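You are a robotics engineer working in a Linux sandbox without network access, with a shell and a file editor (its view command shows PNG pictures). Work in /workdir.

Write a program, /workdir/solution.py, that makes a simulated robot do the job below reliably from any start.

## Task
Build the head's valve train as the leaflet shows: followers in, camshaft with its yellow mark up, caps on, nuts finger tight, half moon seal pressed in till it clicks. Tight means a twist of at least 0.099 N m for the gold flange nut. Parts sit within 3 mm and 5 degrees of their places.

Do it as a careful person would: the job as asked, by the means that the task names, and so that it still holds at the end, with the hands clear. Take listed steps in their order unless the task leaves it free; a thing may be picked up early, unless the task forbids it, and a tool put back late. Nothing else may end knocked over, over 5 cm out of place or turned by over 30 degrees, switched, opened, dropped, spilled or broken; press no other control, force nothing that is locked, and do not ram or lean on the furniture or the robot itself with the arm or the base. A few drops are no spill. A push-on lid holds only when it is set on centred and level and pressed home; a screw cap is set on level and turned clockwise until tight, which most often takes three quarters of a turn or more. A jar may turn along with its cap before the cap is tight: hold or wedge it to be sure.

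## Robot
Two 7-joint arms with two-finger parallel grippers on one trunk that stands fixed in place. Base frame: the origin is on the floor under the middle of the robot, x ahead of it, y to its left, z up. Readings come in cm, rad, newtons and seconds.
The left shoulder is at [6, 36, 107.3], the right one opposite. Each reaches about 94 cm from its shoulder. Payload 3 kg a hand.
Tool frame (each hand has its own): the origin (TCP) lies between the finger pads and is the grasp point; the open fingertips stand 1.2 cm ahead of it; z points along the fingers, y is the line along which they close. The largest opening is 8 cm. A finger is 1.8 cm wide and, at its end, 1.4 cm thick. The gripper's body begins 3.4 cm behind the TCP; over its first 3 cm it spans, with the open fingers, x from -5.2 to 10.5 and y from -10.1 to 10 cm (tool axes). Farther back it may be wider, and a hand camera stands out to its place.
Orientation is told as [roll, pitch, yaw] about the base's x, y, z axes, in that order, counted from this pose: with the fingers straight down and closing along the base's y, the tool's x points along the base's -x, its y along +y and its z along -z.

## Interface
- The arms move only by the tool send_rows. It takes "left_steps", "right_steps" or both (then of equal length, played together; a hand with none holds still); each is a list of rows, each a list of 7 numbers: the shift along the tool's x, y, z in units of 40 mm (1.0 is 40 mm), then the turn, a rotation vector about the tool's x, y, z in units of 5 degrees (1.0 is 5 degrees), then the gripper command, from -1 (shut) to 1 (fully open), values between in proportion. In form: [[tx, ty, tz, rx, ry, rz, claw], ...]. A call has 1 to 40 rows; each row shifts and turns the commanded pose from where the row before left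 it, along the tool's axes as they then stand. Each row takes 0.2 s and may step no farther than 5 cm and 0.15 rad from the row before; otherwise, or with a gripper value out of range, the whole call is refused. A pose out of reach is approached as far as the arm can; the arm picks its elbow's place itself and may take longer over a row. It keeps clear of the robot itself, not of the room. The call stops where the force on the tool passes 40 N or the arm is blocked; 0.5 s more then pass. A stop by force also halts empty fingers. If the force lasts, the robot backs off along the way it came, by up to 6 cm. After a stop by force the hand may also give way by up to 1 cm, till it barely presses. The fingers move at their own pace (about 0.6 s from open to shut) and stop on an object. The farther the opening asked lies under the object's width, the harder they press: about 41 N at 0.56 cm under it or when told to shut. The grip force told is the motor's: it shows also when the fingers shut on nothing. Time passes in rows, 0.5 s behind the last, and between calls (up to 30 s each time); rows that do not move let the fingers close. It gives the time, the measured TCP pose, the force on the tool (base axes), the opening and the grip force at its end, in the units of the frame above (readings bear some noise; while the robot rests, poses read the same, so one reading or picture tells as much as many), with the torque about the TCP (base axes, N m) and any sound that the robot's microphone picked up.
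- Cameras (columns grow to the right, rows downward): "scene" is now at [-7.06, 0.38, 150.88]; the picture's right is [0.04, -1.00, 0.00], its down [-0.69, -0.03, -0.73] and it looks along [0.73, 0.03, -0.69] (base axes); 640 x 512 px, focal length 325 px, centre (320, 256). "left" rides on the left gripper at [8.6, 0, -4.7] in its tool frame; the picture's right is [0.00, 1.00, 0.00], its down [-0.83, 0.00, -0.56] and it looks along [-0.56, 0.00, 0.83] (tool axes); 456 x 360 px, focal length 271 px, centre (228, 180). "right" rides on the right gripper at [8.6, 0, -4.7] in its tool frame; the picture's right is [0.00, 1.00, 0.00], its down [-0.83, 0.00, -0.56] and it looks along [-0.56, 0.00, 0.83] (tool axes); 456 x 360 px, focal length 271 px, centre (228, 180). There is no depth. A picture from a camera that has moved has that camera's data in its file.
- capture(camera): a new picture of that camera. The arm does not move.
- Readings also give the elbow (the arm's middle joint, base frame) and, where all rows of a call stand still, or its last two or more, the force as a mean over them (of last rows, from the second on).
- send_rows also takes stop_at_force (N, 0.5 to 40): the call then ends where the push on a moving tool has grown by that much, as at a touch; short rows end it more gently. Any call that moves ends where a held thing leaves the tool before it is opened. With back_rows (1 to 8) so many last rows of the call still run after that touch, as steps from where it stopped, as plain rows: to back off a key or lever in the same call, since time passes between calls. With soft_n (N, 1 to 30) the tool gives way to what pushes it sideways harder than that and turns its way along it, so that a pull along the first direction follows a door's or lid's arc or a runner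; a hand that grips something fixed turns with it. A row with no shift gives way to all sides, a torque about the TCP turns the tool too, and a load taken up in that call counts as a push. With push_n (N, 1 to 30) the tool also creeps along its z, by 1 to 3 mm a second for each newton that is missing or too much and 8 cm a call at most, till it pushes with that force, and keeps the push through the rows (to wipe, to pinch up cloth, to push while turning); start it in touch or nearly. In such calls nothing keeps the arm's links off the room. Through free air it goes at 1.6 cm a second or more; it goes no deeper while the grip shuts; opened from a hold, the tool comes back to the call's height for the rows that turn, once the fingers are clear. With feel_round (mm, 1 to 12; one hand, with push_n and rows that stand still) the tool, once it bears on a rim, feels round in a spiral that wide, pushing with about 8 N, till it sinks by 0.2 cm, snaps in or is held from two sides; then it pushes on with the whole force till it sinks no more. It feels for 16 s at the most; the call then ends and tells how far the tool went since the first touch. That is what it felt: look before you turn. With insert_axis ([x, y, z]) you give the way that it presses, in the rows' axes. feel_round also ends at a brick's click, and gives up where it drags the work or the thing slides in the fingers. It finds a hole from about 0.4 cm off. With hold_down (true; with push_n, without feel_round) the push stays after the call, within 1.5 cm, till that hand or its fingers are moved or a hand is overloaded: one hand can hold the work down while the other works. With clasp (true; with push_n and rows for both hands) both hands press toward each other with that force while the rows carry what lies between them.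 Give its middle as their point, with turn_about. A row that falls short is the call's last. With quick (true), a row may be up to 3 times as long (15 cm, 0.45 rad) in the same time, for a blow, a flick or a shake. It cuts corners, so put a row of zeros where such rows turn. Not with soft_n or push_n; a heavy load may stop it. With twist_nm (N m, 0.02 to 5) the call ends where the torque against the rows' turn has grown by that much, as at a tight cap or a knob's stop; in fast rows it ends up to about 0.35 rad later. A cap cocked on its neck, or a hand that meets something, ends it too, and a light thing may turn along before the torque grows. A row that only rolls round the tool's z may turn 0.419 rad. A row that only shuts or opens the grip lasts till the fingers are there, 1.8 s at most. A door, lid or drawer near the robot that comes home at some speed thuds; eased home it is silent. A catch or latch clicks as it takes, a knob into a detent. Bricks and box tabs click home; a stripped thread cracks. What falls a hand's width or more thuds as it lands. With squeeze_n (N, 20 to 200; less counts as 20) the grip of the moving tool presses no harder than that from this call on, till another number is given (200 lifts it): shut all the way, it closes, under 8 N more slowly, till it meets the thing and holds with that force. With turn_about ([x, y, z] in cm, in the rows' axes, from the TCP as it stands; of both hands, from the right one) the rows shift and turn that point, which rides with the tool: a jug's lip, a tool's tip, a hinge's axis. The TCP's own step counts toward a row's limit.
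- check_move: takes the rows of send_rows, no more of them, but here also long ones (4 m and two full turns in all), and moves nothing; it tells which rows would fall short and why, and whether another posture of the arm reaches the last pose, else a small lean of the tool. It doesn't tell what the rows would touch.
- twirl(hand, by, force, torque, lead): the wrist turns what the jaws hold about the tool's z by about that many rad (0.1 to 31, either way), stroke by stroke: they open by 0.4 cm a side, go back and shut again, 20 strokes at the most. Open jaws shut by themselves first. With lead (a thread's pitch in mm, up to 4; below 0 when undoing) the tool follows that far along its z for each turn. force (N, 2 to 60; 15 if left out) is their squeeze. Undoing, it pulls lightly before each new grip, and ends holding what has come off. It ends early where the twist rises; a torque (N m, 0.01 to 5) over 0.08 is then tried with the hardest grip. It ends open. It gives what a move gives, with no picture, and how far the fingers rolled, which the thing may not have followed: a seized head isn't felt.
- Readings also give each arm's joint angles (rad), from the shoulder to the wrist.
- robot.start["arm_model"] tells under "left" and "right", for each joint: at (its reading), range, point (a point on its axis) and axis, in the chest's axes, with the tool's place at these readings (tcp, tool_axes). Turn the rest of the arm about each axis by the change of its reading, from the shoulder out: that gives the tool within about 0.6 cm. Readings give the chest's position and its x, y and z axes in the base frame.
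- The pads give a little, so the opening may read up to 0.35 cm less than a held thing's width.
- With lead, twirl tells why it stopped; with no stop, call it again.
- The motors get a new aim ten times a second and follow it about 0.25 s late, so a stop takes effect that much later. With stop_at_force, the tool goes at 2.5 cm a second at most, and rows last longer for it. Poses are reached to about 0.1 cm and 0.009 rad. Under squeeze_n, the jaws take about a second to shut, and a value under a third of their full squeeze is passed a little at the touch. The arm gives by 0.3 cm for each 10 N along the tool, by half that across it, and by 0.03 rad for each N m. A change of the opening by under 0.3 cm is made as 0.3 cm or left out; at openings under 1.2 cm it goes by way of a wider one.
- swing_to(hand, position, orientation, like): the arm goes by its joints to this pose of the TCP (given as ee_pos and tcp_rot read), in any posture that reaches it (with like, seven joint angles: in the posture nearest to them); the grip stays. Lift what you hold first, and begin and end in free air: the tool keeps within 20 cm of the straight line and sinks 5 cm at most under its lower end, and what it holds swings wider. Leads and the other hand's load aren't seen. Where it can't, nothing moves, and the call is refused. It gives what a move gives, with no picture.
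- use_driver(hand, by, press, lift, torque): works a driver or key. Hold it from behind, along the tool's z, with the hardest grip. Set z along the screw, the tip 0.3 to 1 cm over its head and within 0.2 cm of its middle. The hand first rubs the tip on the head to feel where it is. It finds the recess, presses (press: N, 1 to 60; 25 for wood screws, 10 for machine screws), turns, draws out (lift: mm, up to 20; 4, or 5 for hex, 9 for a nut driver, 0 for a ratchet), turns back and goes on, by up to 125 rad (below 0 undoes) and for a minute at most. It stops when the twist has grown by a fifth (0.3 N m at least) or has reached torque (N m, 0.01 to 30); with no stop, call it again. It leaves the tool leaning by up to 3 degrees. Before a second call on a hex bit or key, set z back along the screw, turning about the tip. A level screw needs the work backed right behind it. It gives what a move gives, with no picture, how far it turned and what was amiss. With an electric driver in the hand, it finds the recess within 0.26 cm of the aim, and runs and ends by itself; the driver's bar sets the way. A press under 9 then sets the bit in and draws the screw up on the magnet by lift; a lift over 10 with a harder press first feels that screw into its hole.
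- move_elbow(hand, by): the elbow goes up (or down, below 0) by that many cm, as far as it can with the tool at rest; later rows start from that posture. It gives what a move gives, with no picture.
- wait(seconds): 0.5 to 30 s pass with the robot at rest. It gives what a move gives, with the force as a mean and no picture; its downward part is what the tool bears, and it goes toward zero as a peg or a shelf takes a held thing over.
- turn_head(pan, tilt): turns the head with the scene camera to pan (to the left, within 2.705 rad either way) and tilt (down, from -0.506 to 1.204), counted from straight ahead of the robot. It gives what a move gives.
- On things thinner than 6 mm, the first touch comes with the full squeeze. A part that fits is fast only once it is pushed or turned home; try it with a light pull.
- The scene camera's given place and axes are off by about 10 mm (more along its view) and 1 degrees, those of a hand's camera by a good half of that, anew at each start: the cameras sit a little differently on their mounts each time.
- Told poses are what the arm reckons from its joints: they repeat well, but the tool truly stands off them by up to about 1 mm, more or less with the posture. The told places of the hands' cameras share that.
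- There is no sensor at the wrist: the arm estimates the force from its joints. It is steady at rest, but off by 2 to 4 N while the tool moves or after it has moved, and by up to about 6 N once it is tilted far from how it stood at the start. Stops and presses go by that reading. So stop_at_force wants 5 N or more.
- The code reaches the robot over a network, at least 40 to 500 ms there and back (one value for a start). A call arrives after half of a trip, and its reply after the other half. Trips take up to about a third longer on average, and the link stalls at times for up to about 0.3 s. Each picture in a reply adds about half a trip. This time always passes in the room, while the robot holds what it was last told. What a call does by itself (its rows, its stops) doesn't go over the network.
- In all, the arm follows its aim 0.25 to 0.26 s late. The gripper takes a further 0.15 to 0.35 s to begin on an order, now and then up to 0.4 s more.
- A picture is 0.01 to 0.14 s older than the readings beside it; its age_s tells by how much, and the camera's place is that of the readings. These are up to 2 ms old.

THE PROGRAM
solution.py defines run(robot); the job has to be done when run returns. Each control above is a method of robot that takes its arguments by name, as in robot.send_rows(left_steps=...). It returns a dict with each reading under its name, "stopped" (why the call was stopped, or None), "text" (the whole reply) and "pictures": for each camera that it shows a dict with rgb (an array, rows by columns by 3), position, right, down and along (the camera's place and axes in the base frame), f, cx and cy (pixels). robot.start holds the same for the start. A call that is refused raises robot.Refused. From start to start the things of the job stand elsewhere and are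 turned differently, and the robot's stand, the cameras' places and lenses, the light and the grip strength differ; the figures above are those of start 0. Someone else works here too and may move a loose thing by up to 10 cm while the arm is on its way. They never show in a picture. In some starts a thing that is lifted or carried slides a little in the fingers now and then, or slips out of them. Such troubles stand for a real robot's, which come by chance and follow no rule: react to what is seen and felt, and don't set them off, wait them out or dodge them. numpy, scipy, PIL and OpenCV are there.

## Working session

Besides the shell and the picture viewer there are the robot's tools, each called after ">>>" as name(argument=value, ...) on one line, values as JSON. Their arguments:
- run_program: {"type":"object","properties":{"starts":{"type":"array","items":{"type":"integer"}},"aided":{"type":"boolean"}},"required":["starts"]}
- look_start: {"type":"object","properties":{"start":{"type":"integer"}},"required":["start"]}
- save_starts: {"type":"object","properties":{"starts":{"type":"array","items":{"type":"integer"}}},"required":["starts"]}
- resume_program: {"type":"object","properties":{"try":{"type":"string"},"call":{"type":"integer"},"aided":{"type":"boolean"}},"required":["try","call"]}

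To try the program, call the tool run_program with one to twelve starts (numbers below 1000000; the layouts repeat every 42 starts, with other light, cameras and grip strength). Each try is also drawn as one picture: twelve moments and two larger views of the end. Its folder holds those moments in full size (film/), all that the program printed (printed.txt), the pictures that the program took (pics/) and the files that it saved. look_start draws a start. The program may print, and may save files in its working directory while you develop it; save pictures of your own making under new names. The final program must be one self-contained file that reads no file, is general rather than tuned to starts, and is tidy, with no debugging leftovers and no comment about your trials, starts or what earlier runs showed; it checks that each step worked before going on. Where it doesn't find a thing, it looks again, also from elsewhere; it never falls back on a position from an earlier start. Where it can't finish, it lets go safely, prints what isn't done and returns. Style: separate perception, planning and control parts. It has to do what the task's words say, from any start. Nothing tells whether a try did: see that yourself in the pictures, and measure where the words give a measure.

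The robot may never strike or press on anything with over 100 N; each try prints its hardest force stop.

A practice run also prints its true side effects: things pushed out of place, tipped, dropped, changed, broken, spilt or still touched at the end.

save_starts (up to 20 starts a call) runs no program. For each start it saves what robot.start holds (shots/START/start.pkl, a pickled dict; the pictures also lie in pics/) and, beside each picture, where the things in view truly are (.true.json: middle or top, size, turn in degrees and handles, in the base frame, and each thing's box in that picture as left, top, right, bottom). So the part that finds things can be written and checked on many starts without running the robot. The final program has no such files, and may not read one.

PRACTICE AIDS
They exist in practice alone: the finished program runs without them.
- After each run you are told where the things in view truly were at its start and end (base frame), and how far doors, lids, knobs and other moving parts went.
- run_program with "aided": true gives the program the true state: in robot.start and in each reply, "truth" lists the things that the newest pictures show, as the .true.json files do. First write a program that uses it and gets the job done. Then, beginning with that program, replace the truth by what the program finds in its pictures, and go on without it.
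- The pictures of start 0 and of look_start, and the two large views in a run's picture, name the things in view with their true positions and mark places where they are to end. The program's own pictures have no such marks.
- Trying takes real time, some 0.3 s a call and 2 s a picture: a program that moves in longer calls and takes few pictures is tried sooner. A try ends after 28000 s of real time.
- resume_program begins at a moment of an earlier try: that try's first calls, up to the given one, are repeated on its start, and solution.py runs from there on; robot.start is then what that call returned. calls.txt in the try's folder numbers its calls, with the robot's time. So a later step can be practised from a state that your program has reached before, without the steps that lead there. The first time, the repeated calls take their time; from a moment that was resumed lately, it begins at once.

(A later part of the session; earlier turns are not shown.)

```bash
cd /workdir; cat dev/src/g_job.py
```

```text
# ============================================================================
# The job
# ============================================================================

@dataclass
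class Fit:
    """How a kind of part goes in, by its heights over its seat.

    It meets the head at the first, is surely inside below the second, and rests at the last.
    It is let go at the third, or lower if the hand has room.
    """

    seats: list
    meets: float
    inside: float
    let_go: float
    rests: float
    squeeze: float


FITS = {
    FOLLOWER: Fit([shift(0, y, -4.35) for y in BORES], 1.75, 1.35, 1.15, 0, 60),
    CAMSHAFT: Fit([shift()], 1.5, 0.25, 0, 0, 60),
    CAP: Fit([shift(0, y, 0) for y in BEARINGS], 3.1, 2.5, 1.1, 0, 60),
    NUT: Fit([shift(x, y, 2) for y in BEARINGS for x in (-STUD_X, STUD_X)], 1.1, 0.92, 0.7, 0.7, 60),
    SEAL: Fit([shift(0, NOTCH_Y, 0)], 0.9, 0.72, 0.6, 0.15, 25),
}
LIKENESS = {FOLLOWER: 0.36, CAMSHAFT: 0.16, CAP: 0.45, NUT: 0.28, SEAL: 0.18}
NO_LOAD = np.zeros((0, 3))


class Bench:
    """What is known of the bench, and the looking that keeps this up to date."""

    LOOK_FIRST = {FOLLOWER: (-7, 23), CAMSHAFT: (-15, -1), NUT: (-14, -26), CAP: (-4, -26), SEAL: (5, -26)}
    LOOK_NEXT = [(-16, 20), (3, 26), (-16, 9), (-16, -12), (-8, -38), (4, -38)]

    def __init__(self, robot):
        readings = dict(robot.start)
        self.arms = [Arm(robot, side, readings) for side in ("left", "right")]
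        self.parts = []
        self.rest = None
        self.surveys = []
        self.mistaken = []
        self.taken = []

    def relief(self, without=None):
        return Relief([part for part in self.parts if part is not without], self.rest)

    def loose(self, kind):
        return [part for part in self.parts if part.kind is kind and not part.fitted]

    def missing(self, kind):
        return len(FITS[kind].seats) - sum(part.kind is kind for part in self.parts)

    def spots(self, kind):
        """Where a part may be set down: on bare bench, on the camshaft's empty rest, or where parts have stood."""
        spots = [[*part.centre[:2], part.foot, 3.5] for part in self.taken if (part.kind is FOLLOWER) == (kind is FOLLOWER)]
        if self.rest is not None and not self.loose(CAMSHAFT):
            spots += [[*apply(self.rest, [x, y, REST_PLATE]), 4.5 + x / 2] for x in (0, -1.9) for y in (0, -3, 3)]
        return np.vstack([*spots, bare_spots(self.surveys[-6:])])

    def park(self, arm):
        if not arm.parked:
            arm.follow(route(arm, self.relief(), arm.parking, NO_LOAD))
            arm.parked = True

    def bring(self, arm, goal, carried=None, load=NO_LOAD):
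        """Moves an arm clear of everything to a pose, with the other one out of the way."""
        for other in self.arms:
            if other is not arm:
                self.park(other)
        arm.parked = False
        arm.follow(route(arm, self.relief(carried), goal, load))

    def find_head(self):
        """Looks down on the bench here and there till the head shows, and makes it the frame."""
        for arm in self.arms:
            arm.go(arm.parking, 4)
            arm.parked = True
        for x, y in [(74, -4), (74, -17), (66, -34), (74, 9), (72, 24), (62, 40), (58, -14), (58, 8), (66, -52)]:
            arm = self.arms[y < 0]
            arm.go(looking_at(np.array([x, y, 82.0]), 32.5, -180 * arm.sign, 36), 4)
            head = find_head(arm.look())
            if head is not None:
                arm.parked = False
                for each in self.arms:
                    each.rebase(head)
                return
            arm.go(arm.parking, 4)
        raise Trouble("the head is nowhere to be seen")

    def calibrate(self, arm):
        """Looks at the head from several sides and touches its wall, to learn where it and the camera are."""
        calibration = Calibration()
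        for turn, pitch in [(135, 45), (100, 5), (55, 35), (5, 5), (-45, 35), (-95, 15), (-135, 35), (-20, 25),
                            (75, 15), (120, 25), (140, 5)]:
            pose = plan_head_look(arm, self.relief(), turn, pitch)
            if pose is not None:
                with suppress(Trouble):
                    self.bring(arm, pose)
                    calibration.add(arm.look())
            if len(calibration.sightings) >= 6:
                break
        if len(calibration.sightings) < 4 or calibration.misfit > 0.2:
            raise Trouble(f"the {arm.side} camera does not make out the head")
        _, pose = plan_press([arm], self.relief(), [(-5.85, y, 0) for y in (-13, -4.75, 4.75, 13)], range(0, 360, 30))
        arm.close(20)
        self.bring(arm, calibration.head @ shift(z=2.5) @ pose)
        height, _ = arm.press(calibration.head @ pose, (0.9, -0.9), 6)
        if abs(height) < 0.6:
            calibration.fix_height(calibration.head[2, 3] + height)
        arm.rebase(calibration.head)
        arm.mount = calibration.mount
        arm.opening = 8.0

    def overlook(self, point, distance):
        arm, pose = plan_look(self.arms, self.relief(), point, distance)
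        arm.opening = 8.0
        self.bring(arm, pose)
        return arm.look()

    def survey(self, kind, x, y):
        """Looks down on a patch of the bench and notes the loose parts of a kind on it anew."""
        centre = np.array([x, y, BENCH_Z + (1.1 if kind is CAMSHAFT else 0.6)])
        view = self.overlook(centre, 27)
        self.surveys.append(view)
        self.parts = [part for part in self.parts if part not in self.loose(kind)
                      or np.linalg.norm((part.centre - centre)[:2]) > 17 or not view.shows(part.centre, 20)]
        for model in [Part(kind, np.eye(4), cradled) for cradled in ((True, False) if kind is SEAL else (False,))]:
            if self.missing(kind):
                self.scan(model, view, centre)
        if self.rest is None and self.loose(CAMSHAFT):
            self.rest = self.loose(CAMSHAFT)[0].pose

    def scan(self, model, view, centre):
        """Notes the parts in the model's posture that a picture shows, the clearest first."""
        kind = model.kind
        found = spot_parts(model, view, centre, 18, 3 if kind is CAMSHAFT else 6 + 2 * self.missing(kind))
        found = [align(part, [view], sighted_freedoms(part, view, 0.3, 0.7)) for part in found]
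        for part in found:
            part.clarity = likeness(part, [view])
        for part in sorted(found, key=lambda part: -part.clarity):
            mistakes = sum(other.kind is kind and np.linalg.norm(part.centre - other.centre) < 1 for other in self.mistaken)
            if self.missing(kind) and part.clarity > LIKENESS[kind] and mistakes < 2 and self.has_room(part, view):
                self.parts.append(part)

    def has_room(self, part, view):
        """Whether a part can be there, or would lie in or behind something else."""
        relief = Relief(self.parts, None if part.kind is CAMSHAFT else self.rest)
        inner = apply(part.pose, part.shape.centre + 0.7 * (part.shape.points[::5] - part.shape.centre))
        return relief.hides(inner, view.eye).mean() < 0.15

    def search(self, kind, near=None):
        """Surveys the bench, from a likely place outward, till every part of a kind is accounted for."""
        near = self.LOOK_FIRST[kind] if near is None else tuple(near[:2])
        places = {near, *self.LOOK_FIRST.values(), *self.LOOK_NEXT}
        for x, y in sorted(places, key=lambda place: np.hypot(*np.subtract(place, near))):
            if self.missing(kind):
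                self.survey(kind, x, y)

    def measure(self, part, arm, take):
        """Finds a part's exact pose in two close pictures: one from above, one on the way down to it."""
        kind = part.kind
        guesses = [part]
        if kind is CAMSHAFT:
            views = [self.overlook(apply(part.pose, [0, y, 0]), 19) for y in (3, -12)]
        else:
            close = within_reach(arm, shift(z=3.5) @ take)
            _, above = plan_look([arm], self.relief(), part.centre, 15, (close @ arm.mount)[:3, 3])
            views = []
            for pose, opening in ((above, 8.0), (close, arm.opening)):
                arm.opening = opening
                self.bring(arm, pose)
                views.append(arm.look())
            guesses += spot_parts(part, views[0], np.r_[part.centre[:2], part.foot], 2, 1)
        guesses = [align(guess, views, sighted_freedoms(guess, views[0], 0.35, 1.1)) for guess in guesses]
        seen = max(guesses, key=lambda guess: likeness(guess, views))
        if kind is not CAMSHAFT:
            tilted = align(seen, views, tilt_freedoms(14))
            seen = tilted if likeness(tilted, views) > 1.25 * likeness(seen, views) else seen
        if min(likeness(seen, [view]) for view in views) < LIKENESS[kind]:
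            self.mistaken.append(part)
            raise Lost(f"the {kind.name} is not where it was")
        part.pose = seen.pose
        if kind is CAMSHAFT:
            part.pose = part.pose @ spin(y=mark_angle(part.pose, views[1]) or 0)

class Hold:
    """A part in an arm's fingers, with its pose in the tool's frame."""

    def __init__(self, arm, part, pose):
        self.arm, self.part, self.pose = arm, part, pose
        self.looked = self.seen(self.pose, arm.look(), 1)[0]

    def seen(self, guess, view, doubt):
        part = align(self.part.at(view.tool @ guess), [view], doubt * held_freedoms(view.tool))
        return inverse(view.tool) @ part.pose, agreement(part, view)

    def check(self):
        """Looks whether the part has slid in the fingers since it was taken, and allows for that."""
        if self.arm.gap < 0.5:
            raise Lost(f"the {self.part.kind.name} is not in the fingers")
        view = self.arm.look()
        looked, _ = max((self.seen(self.looked, view, doubt) for doubt in (1, 2.5)), key=lambda fit: fit[1])
        slide = looked @ inverse(self.looked)
        centre = apply(self.pose, self.part.shape.centre)
        if np.linalg.norm(apply(slide, centre) - centre) > 0.15 or angle_between(slide[:3, 2], np.eye(3)[2]) > 4:
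            self.pose, self.looked = slide @ self.pose, looked


class Job:
    """The steps of the leaflet, each made of moves that are checked as they go."""

    TRIES = 8

    def __init__(self, robot):
        self.bench = Bench(robot)
        self.arms = self.bench.arms
        self.done = []

    def prepare(self):
        bench = self.bench
        bench.find_head()
        for arm in sorted(self.arms, key=lambda arm: arm.parked):
            bench.calibrate(arm)
        for kind in (FOLLOWER, CAMSHAFT, CAP, NUT):
            bench.search(kind)

    def plan(self, parts, goal):
        """The part that gets to the goal most easily, and its next leg."""
        bench = self.bench
        options = [(part, plan_direct(self.arms, bench.relief(part), part, goal)) for part in parts]
        if not any(leg and (leg.cost < 4 or part.kind is CAMSHAFT) for part, leg in options):
            spots = bench.spots(parts[0].kind)
            options += [(part, plan_relay(self.arms, bench.relief(part), part, goal, spots)) for part in parts]
        options = [(part, leg) for part, leg in options if leg]
        if not options:
            raise Trouble(f"no way to bring a {parts[0].kind.name} to its place")
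        return min(options, key=lambda option: option[1].cost + (0 if option[1].last else 1))

    def grasp(self, part, leg):
        """Closes the fingers on a part; returns its pose in the tool's frame."""
        arm, width = leg.arm, leg.grip.width
        arm.opening = min(8.0, width + OPEN_TO_TAKE)
        self.bench.bring(arm, shift(z=3.5) @ leg.take)
        arm.go(shift(z=2.6 if part.kind is CAMSHAFT else 1.4) @ leg.take)
        if arm.touch(leg.take, 9, 0.4) and arm.pose[2, 3] > leg.take[2, 3] + 0.2:
            arm.shunned.append(leg.take)
            arm.rise(3)
            raise Lost(f"something is in the way at the {part.kind.name}")
        arm.close(FITS[part.kind].squeeze)
        if not -0.4 < arm.gap - width < 0.12:
            self.let_go(arm)
            raise Lost(f"the fingers did not get the {part.kind.name} properly")
        off = (inverse(leg.take) @ arm.pose)[:3, 3]
        return shift(-off[0], 0, -off[2]) @ inverse(leg.grip.pose)

    def let_go(self, arm):
        arm.open_to(arm.gap + OPEN_TO_LEAVE + 0.1)
        arm.rise(4.5)

    def carry(self, hold, place, above):
        """Brings a held part over a place; returns the tool's pose for leaving it there."""
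        arm, part = hold.arm, hold.part
        load = apply(hold.pose, part.shape.points[::3])
        self.bench.bring(arm, shift(z=above) @ place @ inverse(hold.pose), part, load)
        hold.check()
        leave = place @ inverse(hold.pose)
        arm.go(shift(z=above - 0.4) @ leave)
        return leave

    def set_down(self, hold, place):
        """Lowers a held part onto whatever is under this place, and lets go."""
        arm = hold.arm
        leave = self.carry(hold, place, 2.2)
        if not arm.touch(shift(z=-0.9) @ leave, 6):
            raise Trouble(f"nothing bears the {hold.part.kind.name} there")
        if hold.part.kind is FOLLOWER and arm.pose[2, 3] > leave[2, 3] + 0.2:
            arm.feel_in(3)
        hold.part.pose = arm.pose @ hold.pose
        self.let_go(arm)

    def insert(self, hold, place):
        """Lowers a held part into its seat, feeling for the way in if it meets a rim, and lets go."""
        arm, part = hold.arm, hold.part
        fit, relief = FITS[part.kind], self.bench.relief(part)
        for width_mm in (3, 4, 5):
            leave = self.carry(hold, place, fit.meets - fit.let_go + 1.0)
            lower = np.array([shift(z=-depth) @ leave for depth in np.arange(0, fit.let_go - fit.rests + 0.26, 0.05)])
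            roomy = np.isfinite(strain(arm, relief, lower, arm.gap + OPEN_TO_LEAVE, REACH + 0.4))
            lowest, inside = lower[max(0, np.cumprod(roomy).sum() - 1)], leave[2, 3] + fit.inside - fit.let_go
            arm.touch(lowest, 12 if part.kind is CAMSHAFT else 6)
            if arm.pose[2, 3] > inside:
                rim = min(arm.pose[2, 3], leave[2, 3] + fit.meets - fit.let_go + 0.3)
                inside = max(inside, rim - (fit.meets - fit.inside) - 0.1)
                arm.feel_in(width_mm)
            if arm.pose[2, 3] < inside:
                part.pose = shift(z=fit.rests - fit.let_go) @ place
                self.let_go(arm)
                return
        raise Trouble(f"the {part.kind.name} does not go in")

    def move(self, part, leg):
        """Takes a part along one leg; if it cannot be left at the end, it is put back."""
        held = self.grasp(part, leg)
        if part.kind in (FOLLOWER, CAP, NUT) and part.upright:
            self.bench.taken.append(part.at(part.pose))
        part.cradled = False
        hold = Hold(leg.arm, part, held)
        leg.arm.go(shift(z=1.6) @ leg.arm.aim, 0.6)
        try:
            (self.insert if leg.last else self.set_down)(hold, leg.leave @ inverse(leg.grip.pose))
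        except Lost:
            raise
        except Trouble:
            leg.arm.shunned.append(leg.leave)
            self.set_down(hold, part.pose)
            raise

    def feel_seat(self, part):
        """Presses lightly on a part that was let go, and feels whether it has gone down into its seat."""
        top = apply(part.pose, [0, 0, part.shape.height])
        arm, flush = plan_press(self.arms, self.bench.relief(part), [top], range(0, 360, 30))
        above = FITS[part.kind].inside + 0.5
        arm.close(20)
        self.bench.bring(arm, shift(z=above + 0.5) @ flush)
        height, _ = arm.press(flush, (above, -0.7), 7)
        if height < -0.4:
            raise Lost(f"the {part.kind.name} is not in its seat")
        if height > 0.25:
            part.pose = shift(z=height) @ part.pose
            raise Trouble(f"the {part.kind.name} has not gone down into its seat")

    def true_up(self, camshaft):
        """Rolls the camshaft in its bearings till its mark is up."""
        for _ in range(6):
            view = self.bench.overlook(np.array([0, SPROCKET_Y + 3, 0]), 17)
            seen = align(camshaft.at(np.eye(4)), [view], loose_freedoms(0.3, 0.3, 0.5))
            roll = mark_angle(seen.pose, view)
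            if agreement(seen, view) < 0.6 * LIKENESS[CAMSHAFT] or np.linalg.norm(seen.pose[:3, 3]) > 0.35:
                raise Trouble("the camshaft does not lie in its bearings")
            if roll is not None and abs(roll) < 2.5:
                return
            turned = camshaft.at(spin(y=np.clip(25 if roll is None else roll, -25, 25)))
            leg = plan_direct(self.arms, self.bench.relief(camshaft), turned, np.eye(4))
            if leg is None:
                break
            self.grasp(turned, leg)
            leg.arm.go(leg.leave)
            self.let_go(leg.arm)
        raise Trouble("the camshaft's mark is not up")

    def run_down(self, nut):
        """Turns a nut clockwise till the fingers slip over its corners."""
        stud, lowest = nut.pose[:3, 3], 2.4
        strokes = plan_strokes(self.arms, self.bench.relief(nut), stud, lowest)
        arm, pitch, last = strokes.arm, strokes.pitch, strokes.first - strokes.sweep
        step = 7.5 if pitch else 20

        def turning(start, end, tips):
            count = int(np.ceil(abs(end - start) / step - 1e-6))
            return [nut_tool(stud, tips, yaw, pitch) for yaw in np.linspace(start, end, count + 1)[1:]]

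        yaw = strokes.first - (strokes.first - yaw_of(nut.pose)) % 60
        turned, tips, slips = 0.0, 3.0, 0
        arm.opening = 2.3
        self.bench.bring(arm, nut_tool(stud, tips + 2, yaw, pitch))
        arm.go(nut_tool(stud, tips + 1, yaw, pitch))
        if arm.touch(nut_tool(stud, tips, yaw, pitch), 9):
            raise Trouble("the fingers do not get round the nut")
        arm.close(FITS[NUT].squeeze)
        flats, back = arm.gap, []
        if not 1.1 < flats < 1.34:
            raise Trouble("the fingers did not get the nut by its flats")
        while slips < 2:
            if turned > 9 * 360:
                raise Trouble("the nut turns and turns without getting tight")
            pressed = tips - (0.12 if turned < 540 else 0.03)
            halfway = max(last, yaw - 30)
            arm.play(back + [nut_tool(stud, pressed, yaw, pitch)] + turning(yaw, halfway, pressed))
            gaps = [arm.gap]
            arm.play(turning(halfway, last, pressed) + [nut_tool(stud, pressed, last, pitch)])
            gaps.append(arm.gap)
            if min(gaps) < 1.0 or arm.off_aim():
                raise Trouble("the fingers lost the nut")
            slips = slips + 1 if max(gaps) > flats + 0.06 else 0
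            turned += 0 if slips else yaw - last
            tips, yaw = max(lowest, 3.0 - 0.125 * turned / 360), strokes.first
            back = [2.2] + turning(last, yaw, pressed) + [nut_tool(stud, tips, yaw, pitch)] * 2 + [0.0]
        arm.open_to(2.3)
        arm.rise(3)
        if turned < 3.5 * 360:
            raise Trouble("the nut jams before it is down")

    def press_home(self, seal):
        """Presses the seal with the shut fingertips till it clicks."""
        arm, flush = plan_press(self.arms, self.bench.relief(), [(0, NOTCH_Y + 0.7, 0)], (0, 180))
        arm.close(20)
        self.bench.bring(arm, shift(z=2.5) @ flush)
        for force in (25, 37):
            _, told = arm.press(flush, (1.3, -3.0), force)
            if "click" in told:
                break
        arm.opening = 5.0
        arm.rise(4)
        if "click" not in told:
            raise Trouble("the seal does not click")

    def candidates(self, kind, seat):
        """The loose parts that may go into a seat next: one that is already at it, or else any."""
        if not self.bench.loose(kind):
            self.bench.mistaken.clear()
            self.bench.search(kind)
        parts = self.bench.loose(kind)
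        if not parts:
            raise Trouble(f"no {kind.name} is to be seen")
        return [part for part in parts if np.linalg.norm(part.pose[:2, 3] - seat[:2, 3]) < 2] or parts

    def fit(self, kind, seat):
        """Gets some part of a kind into a seat for good, whatever happens to it on the way."""
        bench, goal = self.bench, shift(z=FITS[kind].let_go) @ seat
        settle = {CAMSHAFT: self.true_up, NUT: self.run_down, SEAL: self.press_home}.get(kind, self.feel_seat)
        for _ in range(self.TRIES):
            part, leg = self.plan(self.candidates(kind, seat), goal)
            try:
                leg.arm.opening = min(8.0, leg.grip.width + OPEN_TO_TAKE + 1.5)
                bench.measure(part, leg.arm, leg.take)
                part, leg = self.plan([part], goal)
                self.move(part, leg)
                if leg.last:
                    settle(part)
                    part.fitted = True
                    return
            except Lost as trouble:
                print(trouble)
                bench.parts.remove(part)
                bench.search(kind, leg.arm.pose[:2, 3])
            except Trouble as trouble:
                print(trouble)
        raise Trouble(f"gave up on a {kind.name}")

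    def build(self):
        self.prepare()
        for kind, fit in FITS.items():
            for seat in fit.seats:
                self.fit(kind, seat)
                self.done.append(kind)

    def withdraw(self):
        for arm in self.arms:
            self.bench.park(arm)


def run(robot):
    job = Job(robot)
    try:
        job.build()
    except Trouble as trouble:
        print("stopped:", trouble)
    job.withdraw()
    for kind, fit in FITS.items():
        if job.done.count(kind) < len(fit.seats):
            print(f"not done: {len(fit.seats) - job.done.count(kind)} x {kind.name}")
```

```bash
cd /workdir; cat dev/debug.py; echo ------; cat dev/lib.py; echo ------; cat dev/build.sh; echo -----; cat dev/ed.py; echo ----; cat dev/resume.py; echo ----; cat dev/plan_test.py; echo; cat dev/x_skip.py; ls runs | tail -30
```

```text
# ---- DEV WRAPPER (not part of the final file) ----
import pickle as _pk, time as _tm, traceback as _tb
np.set_printoptions(precision=2, suppress=True, linewidth=200)
_LOG = []
_STATE = {"job": None, "ctx": []}
def _now():
    j = _STATE["job"]
    return j.arms[0].readings.get("time", 0) if j else 0
def _say(*a):
    _print(f"[{_now():7.1f}]", "  " * len(_STATE["ctx"]), *a, flush=True, file=_FILE)
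_print, _FILE = print, open("log.txt", "w")
def print(*a):
    _say("PRINT", *a); _print(f"[{_now():.0f}]", *[str(x)[:700] for x in a])
def _p(T):
    e = Rotation.from_matrix(T[:3, :3]).as_euler("ZYX", degrees=True)
    return f"({T[0,3]:.2f} {T[1,3]:.2f} {T[2,3]:.2f} | {e[0]:.1f} {e[1]:.1f} {e[2]:.1f})"
def _t(T):
    return _p(T @ FINGERS_DOWN)
def _fmt(a):
    if isinstance(a, Part): return f"{a.kind.name}{_p(a.pose)}"
    if isinstance(a, Kind): return a.name
    if isinstance(a, Arm): return a.side
    if isinstance(a, Leg): return f"Leg[{a.arm.side} take{_t(a.take)} leave{_t(a.leave)} last={a.last} w={a.grip.width} cost={a.cost:.2f}]"
    if isinstance(a, Hold): return "hold" + _p(a.pose)
    if isinstance(a, str): return a[:20].replace("\n", " ")
    if isinstance(a, View): return f"view{getattr(a,'number','?')}"
    if isinstance(a, np.ndarray) and a.shape == (4, 4): return _p(a)
    if isinstance(a, (list, tuple)): return "[" + ", ".join(_fmt(x) for x in a) + "]"
    if isinstance(a, (float, np.floating)): return f"{a:.3f}"
    return str(a)[:120]
def _trace(cls, name, args=True, result=True):
    f = getattr(cls, name)
    def g(self, *a, **k):
        _say(">", name, " ".join(_fmt(x) for x in a) if args and name not in ("plan", "grasp", "seen") else "") if name not in ("plan", "seen") else None
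        _STATE["ctx"].append(name); c = _tm.process_time()
        try:
            r = f(self, *a, **k)
        finally:
            _STATE["ctx"].pop()
        if result and r is not None: _say("<", name, _fmt(r), f"cpu {_tm.process_time()-c:.1f}")
        return r
    setattr(cls, name, g)
_TRUE = {"cam follower": "follower", "new camshaft": "camshaft", "cam cap": "cap", "gold flange nut": "nut", "half moon seal": "seal"}
def _look(self):
    reply = self.robot.capture(camera=self.side)
    pic = reply["pictures"][self.side]
    v = View(pic, self.pose, self.mount, self.gap); v.number = len(_LOG); v.truth = reply.get("truth")
    j = _STATE["job"]
    _LOG.append(dict(rgb=pic["rgb"], f=pic["f"], cx=pic["cx"], cy=pic["cy"], tool=self.pose, mount=self.mount, origin=self.origin,
                     side=self.side, truth=reply.get("truth"), ctx=list(_STATE["ctx"]), time=_now(), gap=self.gap,
                     parts=[(p.kind.name, p.pose.copy(), p.fitted) for p in j.bench.parts], rest=j.bench.rest))
    near = ""
    if v.truth:
        tcp = (self.origin @ self.pose)[:3, 3]
        ts = [t for t in v.truth if t["name"] in _TRUE]
        if ts:
            t = min(ts, key=lambda t: np.linalg.norm(t["centre"] - tcp))
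            if np.linalg.norm(t["centre"] - tcp) < 12:
                near = f"true {_TRUE[t['name']]} head {apply(inverse(self.origin), t['centre'])} tool {apply(inverse(self.origin @ self.pose), t['centre'])} yaw {t.get('yaw')} tilt {t.get('tilt')}"
    _say(f"look {v.number} {self.side} {_t(self.pose)}", near)
    return v
Arm.look = _look
_play = Arm.play
def _play2(self, steps, **o):
    _STATE["calls"] = _STATE.get("calls", 0) + (len(steps) + 39) // 40
    try:
        r = _play(self, steps, **o)
    finally:
        R = self.readings; s = self.side
        snd = [l for l in R.get("text", "").split("\n") if any(w in l.lower() for w in ("sound", "hear", "click", "thud", "crack", "microphone"))]
        q = R[s + "_joint angles"]; odd = abs(q[0]) > 1.7 or abs(q[2]) > 1.7
        if odd != _STATE.get("odd" + s, False): _STATE["odd" + s] = odd; _say("POSTURE", s, "odd" if odd else "fine", q, _t(self.pose))
        if not R["stopped"] and "push_n" not in o and self.off_aim(): _say("OFF AIM", _t(self.aim), _t(self.pose), R[s + "_joint angles"], R[s + "_ft_force"])
        if o or R["stopped"] or snd or VERBOSE or _STATE["ctx"][-1:] == ["run_down"]:
            _say(f"#{_STATE['calls'] + len(_LOG)}", s, len(steps), {k: v for k, v in o.items() if k != "insert_axis"}, _t(self.pose), "gap", self.gap, "F", R[s + "_ft_force"], *(["T", R[s + "_ft_torque"]] if _STATE["ctx"][-1:] == ["run_down"] else []), "|", (R["stopped"] or "").replace("the force on the tool changed by as much as was asked", "TOUCH").replace("stopped in ", "")[:150], snd or "")
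    return r
Arm.play = _play2
VERBOSE = False
for _c, _ns in [(Bench, "find_head calibrate survey search measure"), (Hold, "seen"), (Arm, "press"), (Job, "plan grasp set_down insert feel_seat true_up run_down press_home fit")]:
    for _n in _ns.split():
        if hasattr(_c, _n): _trace(_c, _n)
_likeness = likeness
def likeness(part, views):
    r = _likeness(part, views)
    if r > 0.7 * LIKENESS[part.kind] or _STATE["ctx"][-1:] != ["survey"]:
        _say("likeness", _fmt(part), _fmt(views), f"{r:.2f}")
    return r
_mark = mark_angle
def mark_angle(pose, view):
    r = _mark(pose, view)
    if _STATE["ctx"][-1:] == ["true_up"]: _say("mark", _p(pose), r)
    return r
_solve = Calibration.solve
def _solve2(self):
    _solve(self); _say("calib", len(self.sightings), [len(s[1]) for s in self.sightings], "head", _p(self.head), "mount", _p(inverse(CAMERA_MOUNT) @ self.mount), f"misfit {self.misfit:.3f}")
Calibration.solve = _solve2
_SNAPS = []
_fit = Job.fit
def _pack(p): return (p.kind.name, p.pose.copy(), p.cradled, p.fitted)
def _fit2(self, kind, seat):
    b = self.bench; call = _STATE.get("calls", 0) + len(_LOG)
    _SNAPS.append(dict(call=call, kind=kind.name, done=[k.name for k in self.done], parts=[_pack(p) for p in b.parts], taken=[_pack(p) for p in b.taken], rest=b.rest,
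                       surveys=[getattr(v, "number", None) for v in b.surveys], arms=[dict(origin=a.origin, mount=a.mount, aim=a.aim, opening=a.opening, parked=a.parked) for a in self.arms]))
    _say("SNAP", len(_SNAPS) - 1, "call", call)
    return _fit(self, kind, seat)
Job.fit = _fit2
_init = Job.__init__
def _init2(self, robot):
    _init(self, robot); _STATE["job"] = self
Job.__init__ = _init2
_run = run
def run(robot):
    try:
        _run(robot)
    except Exception:
        print(_tb.format_exc())
    finally:
        j = _STATE["job"]
        _pk.dump(dict(snaps=_SNAPS, views=_LOG, origins=[a.origin for a in j.arms], mounts=[a.mount for a in j.arms],
                      parts=[(p.kind.name, p.pose, p.fitted) for p in j.bench.parts], rest=j.bench.rest), open("log.pkl", "wb"))
        _say("END cpu", _tm.process_time())
------
import sys,glob,pickle,json,os
_src=''.join(open(f).read() for f in sorted(glob.glob('/workdir/dev/src/*.py')))
exec(compile(_src,'/workdir/dev/all.py','exec'))
open('/workdir/dev/all.py','w').write(_src)
np.set_printoptions(precision=3,suppress=True,linewidth=170)
def save(n,im): cv2.imwrite(f"/workdir/view/{n}.png",np.clip(np.ascontiguousarray(im[...,::-1]),0,255).astype(np.uint8) if im.ndim==3 else im)
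def camview(p):
    T=np.eye(4); T[:3,:3]=Rotation.from_matrix(np.stack([p['right'],p['down'],p['along']],1)).as_matrix(); T[:3,3]=p['position']
    return View(p,T,np.eye(4),99)
def overlay(shape,pose,view,size=340,g=.7,text='',draw=True,pad=1.25):
    rows=shape.seen_from(apply(inverse(pose),view.eye)); uv=view.project(apply(pose,rows[:,0]))
    c=(uv.min(0)+uv.max(0))/2; h=min(240,(uv.max(0)-uv.min(0)).max()/2*pad+4); k=size/2/h
    M=np.array([[k,0,size/2-k*c[0]],[0,k,size/2-k*c[1]]])
    im=cv2.warpAffine(view.rgb,M,(size,size),flags=cv2.INTER_CUBIC); im=(255*(np.clip(im,0,255)/255)**g).astype(np.uint8)
    if draw:
        for u in uv*k+M[:,2]: cv2.circle(im,(int(round(u[0])),int(round(u[1]))),1 if size>250 else 0,(255,0,0),-1)
    cv2.putText(im,text,(3,14),0,.45,(0,255,0),1); return im
def grid(ims,cols,n='a'):
    ims=list(ims)
    while len(ims)%cols: ims.append(0*ims[0])
    save(n,np.vstack([np.hstack(ims[i:i+cols]) for i in range(0,len(ims),cols)]))
def load(run):
    import glob as _g
    d=sorted(_g.glob(f'/workdir/runs/{run:03d}_*'))[0] if isinstance(run,int) else '/workdir/runs/'+run
    L=pickle.load(open(d+'/log.pkl','rb')); L['dir']=d
    class _V:
        def __init__(s): s.c={}
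        def __len__(s): return len(L['views'])
        def __getitem__(s,i):
            if i not in s.c:
                r=L['views'][i]; v=View(r,r['tool'],r['mount'],r['gap']); v.rec=r; v.number=i; s.c[i]=v
            return s.c[i]
    L['V']=_V()
    return L
KINDS={k.name:k for k in (FOLLOWER,CAMSHAFT,CAP,NUT,SEAL)}
def tri(*obs):
    A=np.zeros((3,3)); b=np.zeros(3); rays=[]
    for v,u,w in obs:
        d=(v.tool@v.mount)[:3,:3]@np.r_[(np.array([u,w])-v.middle)/v.focal,1]; d/=np.linalg.norm(d); P=np.eye(3)-np.outer(d,d); A+=P; b+=P@v.eye; rays.append((P,v.eye))
    x=np.linalg.solve(A,b); return x.round(2),[round(float(np.linalg.norm(P@(x-e))),2) for P,e in rays]
def restore(run,snap):
    L=load(run); S=L['snaps'][snap]; s=int(run.split('start')[1])%42
    class R: start=pickle.load(open(f'/workdir/shots/{s}/start.pkl','rb'))
    job=Job(R()); b=job.bench; un=lambda l:[Part(KINDS[n],p,cradled=c,fitted=f) for n,p,c,f in l]
    b.parts,b.taken,b.rest=un(S['parts']),un(S['taken']),S['rest']; b.surveys=[L['V'][i] for i in S['surveys'] if i is not None]
    for a,d in zip(job.arms,S['arms']): a.__dict__.update(d)
    return job,L
def _t(T):
    e=Rotation.from_matrix((T@FINGERS_DOWN)[:3,:3]).as_euler("ZYX",degrees=True); return f"({T[0,3]:.1f} {T[1,3]:.1f} {T[2,3]:.1f}|{e[0]:.0f} {e[1]:.0f} {e[2]:.0f})"
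def spotmap(V):
    s=bare_spots(V); im=np.zeros((361,361,3))
    for v in V:
        c,p,sh=v.plan(np.array([0,0,BENCH_Z]),45,4); im[sh]=c[sh]
    im=255*(im/255)**.7
    k=np.round((s[:,:2]+45)*4).astype(int); im[k[:,1],k[:,0]]=im[k[:,1],k[:,0]]*.5+[0,120,0]; return im
------
#!/bin/bash
# usage: build.sh [final | extra.py ...]
cd /workdir
if [ "$1" = final ]; then cat dev/src/*.py > solution.py; else cat dev/src/*.py dev/debug.py "$@" > solution.py; fi
python -c "import ast;ast.parse(open('/workdir/solution.py').read())" && wc -l solution.py
-----
import re
def sub(f,a,b):
    import glob
    p=glob.glob('/workdir/dev/src/'+f+'*')[0]; s=open(p).read(); assert s.count(a)==1,(f,s.count(a),a); open(p,'w').write(s.replace(a,b))
def redef(f,name,new,indent=0):
    """replace def/class `name` (at given indent) by new text"""
    import glob
    p=glob.glob('/workdir/dev/src/'+f+'*')[0]; L=open(p).read().split('\n'); pad=' '*indent
    idx=[i for i,l in enumerate(L) if re.match(pad+r'(def|class) '+name+r'\b',l)]; assert len(idx)==1,(name,idx)
    i=idx[0]; j=i+1
    while j<len(L) and (not L[j].strip() or L[j].startswith(pad+' ')): j+=1
    while not L[j-1].strip(): j-=1
    while L[i-1].startswith(pad+'@'): i-=1
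    if new: L[i:j]=new.strip('\n').split('\n')
    else:
        while j<len(L) and not L[j].strip(): j+=1
        del L[i:j]
    open(p,'w').write('\n'.join(L))
----
"""python dev/resume.py RUN SNAP [count] [extra.py..] -> builds solution.py that goes on from that snapshot; prints the call number"""
exec(open('/workdir/dev/lib.py').read())
import base64,subprocess
L=load(sys.argv[1]); S=L['snaps'][int(sys.argv[2])]; count=int(sys.argv[3]) if len(sys.argv)>3 else 99
S['spots']=bare_spots([L['V'][i] for i in S['surveys'][-6:] if i is not None]).astype(np.float32)[::3]
open('/workdir/dev/x_resume.py','w').write(f'''
import base64 as _b64
_S = _pk.loads(_b64.b64decode({base64.b64encode(pickle.dumps(json.loads(json.dumps(S,default=lambda a:a.tolist())))).decode()!r}))
_K = {{k.name: k for k in FITS}}
bare_spots = lambda views: np.array(_S["spots"])
def _build(self):
    b = self.bench; un = lambda l: [Part(_K[n], np.array(p), cradled=c, fitted=f) for n, p, c, f in l]
    b.parts, b.taken, b.rest = un(_S["parts"]), un(_S["taken"]), np.array(_S["rest"])
    self.done = [_K[n] for n in _S["done"]]
    for a, d in zip(self.arms, _S["arms"]):
        a.origin, a.mount, a.aim, a.opening, a.parked = np.array(d["origin"]), np.array(d["mount"]), np.array(d["aim"]), d["opening"], d["parked"]
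    if "_first" in globals(): _first(self)
    for kind, seat in [(k, s) for k, f in FITS.items() for s in f.seats][len(self.done):][:{count}]:
        self.fit(kind, seat); self.done.append(kind)
Job.build = _build
''')
subprocess.run(['/workdir/dev/build.sh','dev/x_resume.py']+sys.argv[4:]); print('resume at call',S['call'],S['kind'])
----
exec(open('/workdir/dev/lib.py').read())
import time
class FakeRobot:
    start=None
def layout(s):
    T={}
    for f in glob.glob(f'/workdir/shots/{s}/pics/*.true.json'):
        for t in json.load(open(f))['things']: T[(t['name'],tuple(t['centre']))]=t
    return list(T.values())
HEADS={**{s:(79.54,-11) for s in (6,11,14,28,40,41)},7:(79.54,9),20:(79.54,-21),16:(64.54,-36)}
def setup(s):
    r=FakeRobot(); r.start=pickle.load(open(f'/workdir/shots/{s}/start.pkl','rb'))
    job=Job(r); b=job.bench
    o=shift(*HEADS.get(s,(79.54,-1)),84.05)
    for a in job.arms: a.rebase(o)
    things=layout(s); N={"cam follower":FOLLOWER,"new camshaft":CAMSHAFT,"cam cap":CAP,"gold flange nut":NUT}
    for t in things:
        if t['name'] in N:
            k=N[t['name']]; b.parts.append(Part(k,inverse(o)@shift(*t['centre'])@spin(z=t['yaw']+90)@shift(*-k.shape.centre)))
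    b.rest=b.loose(CAMSHAFT)[0].pose if b.loose(CAMSHAFT) else None
    caps=sorted(b.loose(CAP),key=lambda p:p.pose[0,3])
    if len(caps)==3:
        d=caps[2].pose[:3,3]-caps[0].pose[:3,3]; d/=np.linalg.norm(d); c=caps[1].pose[:3,3]+11.1*d
        job.seal=Part(SEAL,shift(c[0],c[1],-9.47)@spin(z=np.degrees(np.arctan2(d[1],d[0]))+90),cradled=True)
    # fake bare spots
    sc=4; m=np.zeros((361,361),np.uint8); px=lambda p:np.round((np.array(p)[...,:2]+45)*sc).astype(np.int32)
    cv2.rectangle(m,tuple(px([-23,-45]).tolist()),tuple(px([12,33]).tolist()),1,-1)
    for kinds,pad in (((FOLLOWER,),3.6),((CAP,NUT),3.0)):
        pts=np.array([p.centre for p in b.parts if p.kind in kinds]+([job.seal.centre] if CAP in kinds and len(caps)==3 else []))
        if len(pts)>2:
            (cx,cy),(w,h),a=cv2.minAreaRect(pts[:,:2].astype(np.float32)); cv2.fillConvexPoly(m,px(cv2.boxPoints(((cx,cy),(w+2*pad,h+2*pad),a))),0)
    if b.rest is not None: cv2.fillConvexPoly(m,px(apply(b.rest,[[-3.6,-17,0],[3.6,-17,0],[3.6,14,0],[-3.6,14,0]])),0)
    cv2.rectangle(m,tuple(px([-9,-17]).tolist()),tuple(px([9,17]).tolist()),0,-1)
    room=cv2.distanceTransform(m,cv2.DIST_L2,5)/sc; yy,xx=np.nonzero(room>1.5)
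    job.spots=np.c_[xx/sc-45,yy/sc-45,0*xx+BENCH_Z,room[yy,xx]]
    return job,o
def _t(T):
    e=Rotation.from_matrix((T@FINGERS_DOWN)[:3,:3]).as_euler("ZYX",degrees=True); return f"({T[0,3]:.1f} {T[1,3]:.1f}|{e[0]:.0f} {e[1]:.0f} {e[2]:.0f})"
def simulate(s,verbose):
    global bare_spots
    job,o=setup(s); b=job.bench; bare_spots=lambda v:job.spots
    out=[]
    for kind,fit in FITS.items():
        if kind is SEAL: b.parts.append(job.seal)
        line=''
        for seat in fit.seats:
            goal=shift(z=fit.let_go)@seat
            for n in range(4):
                try: part,leg=job.plan(b.loose(kind),goal)
                except (Trouble,ValueError) as t: line+=' XX'; 
                else:
                    if verbose: print(kind.name,leg.arm.side,_t(leg.take),_t(leg.leave),leg.last,round(leg.cost,2),stretch(leg.arm,np.array([leg.take,leg.leave])).round(1),leg.grip.width)
                    line+=f" {leg.arm.side[0]}{leg.cost:.1f}"+("" if leg.grip.square else "~"+_t(leg.take)+_t(leg.leave))+('' if leg.last else '>')
                    if kind in (FOLLOWER,CAP,NUT): b.taken.append(part.at(part.pose))
                    part.cradled=False; part.pose=leg.leave@inverse(leg.grip.pose)
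                    if not leg.last: continue
                    part.pose=shift(z=-fit.let_go)@part.pose; part.fitted=True
                    if kind is NUT:
                        try: st=plan_strokes(job.arms,b.relief(part),part.pose[:3,3],2.4); line+=f"[{st.arm.side[0]}{st.pitch}/{st.sweep}]"
                        except Trouble: line+='[XX]'
                    if kind is SEAL:
                        try: a,p=plan_press(job.arms,b.relief(),[part.pose[:3,3]+[0,.7,0]],(0,180)); line+=f"[{a.side[0]}{_t(p)}]"
                        except Trouble: line+='[XX]'
                break
        out.append(kind.name[:3]+line)
    print(s,' | '.join(out),flush=True)
if __name__=='__main__':
    for s in [int(a) for a in sys.argv[1:] if a!='v']: simulate(s,'v' in sys.argv)

Job.run_down = lambda self, nut: None
022_start20
022_start7
023_start0
023_start14
023_start16
023_start20
023_start3
023_start7
024_start0
025_start0
025_start14
025_start16
025_start5
026_start0
026_start14
026_start16
026_start5
027_start0
027_start14
027_start3
028_start1
028_start14
028_start16
028_start20
028_start21
028_start26
028_start3
028_start5
028_start6
028_start7
```

```bash
cd /workdir; cat runs/028_start1/printed.txt | head -40; grep -n "SNAP\|PRINT" runs/028_start1/log.txt | head -80
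```

```text
[426] the follower is not where it was
[922] the nut is not where it was
[1137] the nut is not where it was
[1197] the nut is not where it was
[1260] the nut is not where it was
[1360] the nut is not where it was
[1967] a move was refused: row 18 steps farther than a row can; nothing moved
[1980] the nut is not where it was
[2150] the nut does not go in
[2159] the nut is not where it was
[2262] the nut is not where it was
[2508] the nut does not go in
[2623] the nut does not go in
[2623] stopped: gave up on a nut
[2628] not done: 3 x nut
[2628] not done: 1 x seal
75:[  129.7]  SNAP 0 call 47
104:[  188.5]  SNAP 1 call 69
155:[  297.5]  SNAP 2 call 108
206:[  407.4]  SNAP 3 call 147
218:[  425.6]    PRINT the follower is not where it was
253:[  486.4]  SNAP 4 call 175
282:[  540.6]  SNAP 5 call 196
311:[  607.9]  SNAP 6 call 219
347:[  696.1]  SNAP 7 call 256
377:[  768.7]  SNAP 8 call 278
406:[  848.7]  SNAP 9 call 301
435:[  910.2]  SNAP 10 call 323
447:[  922.2]    PRINT the nut is not where it was
531:[ 1124.3]  SNAP 11 call 395
543:[ 1137.2]    PRINT the nut is not where it was
594:[ 1197.3]    PRINT the nut is not where it was
634:[ 1260.2]    PRINT the nut is not where it was
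711:[ 1360.2]    PRINT the nut is not where it was
858:[ 1747.1]  SNAP 12 call 633
913:[ 1906.1]  SNAP 13 call 680
950:[ 1966.9]    PRINT a move was refused: row 18 steps farther than a row can; nothing moved
960:[ 1980.0]    PRINT the nut is not where it was
1032:[ 2150.1]    PRINT the nut does not go in
1043:[ 2159.1]    PRINT the nut is not where it was
1109:[ 2262.5]    PRINT the nut is not where it was
1226:[ 2507.8]    PRINT the nut does not go in
1265:[ 2623.1]    PRINT the nut does not go in
1266:[ 2623.1]  PRINT stopped: gave up on a nut
1267:[ 2627.5]  PRINT not done: 3 x nut
1268:[ 2627.5]  PRINT not done: 1 x seal
```

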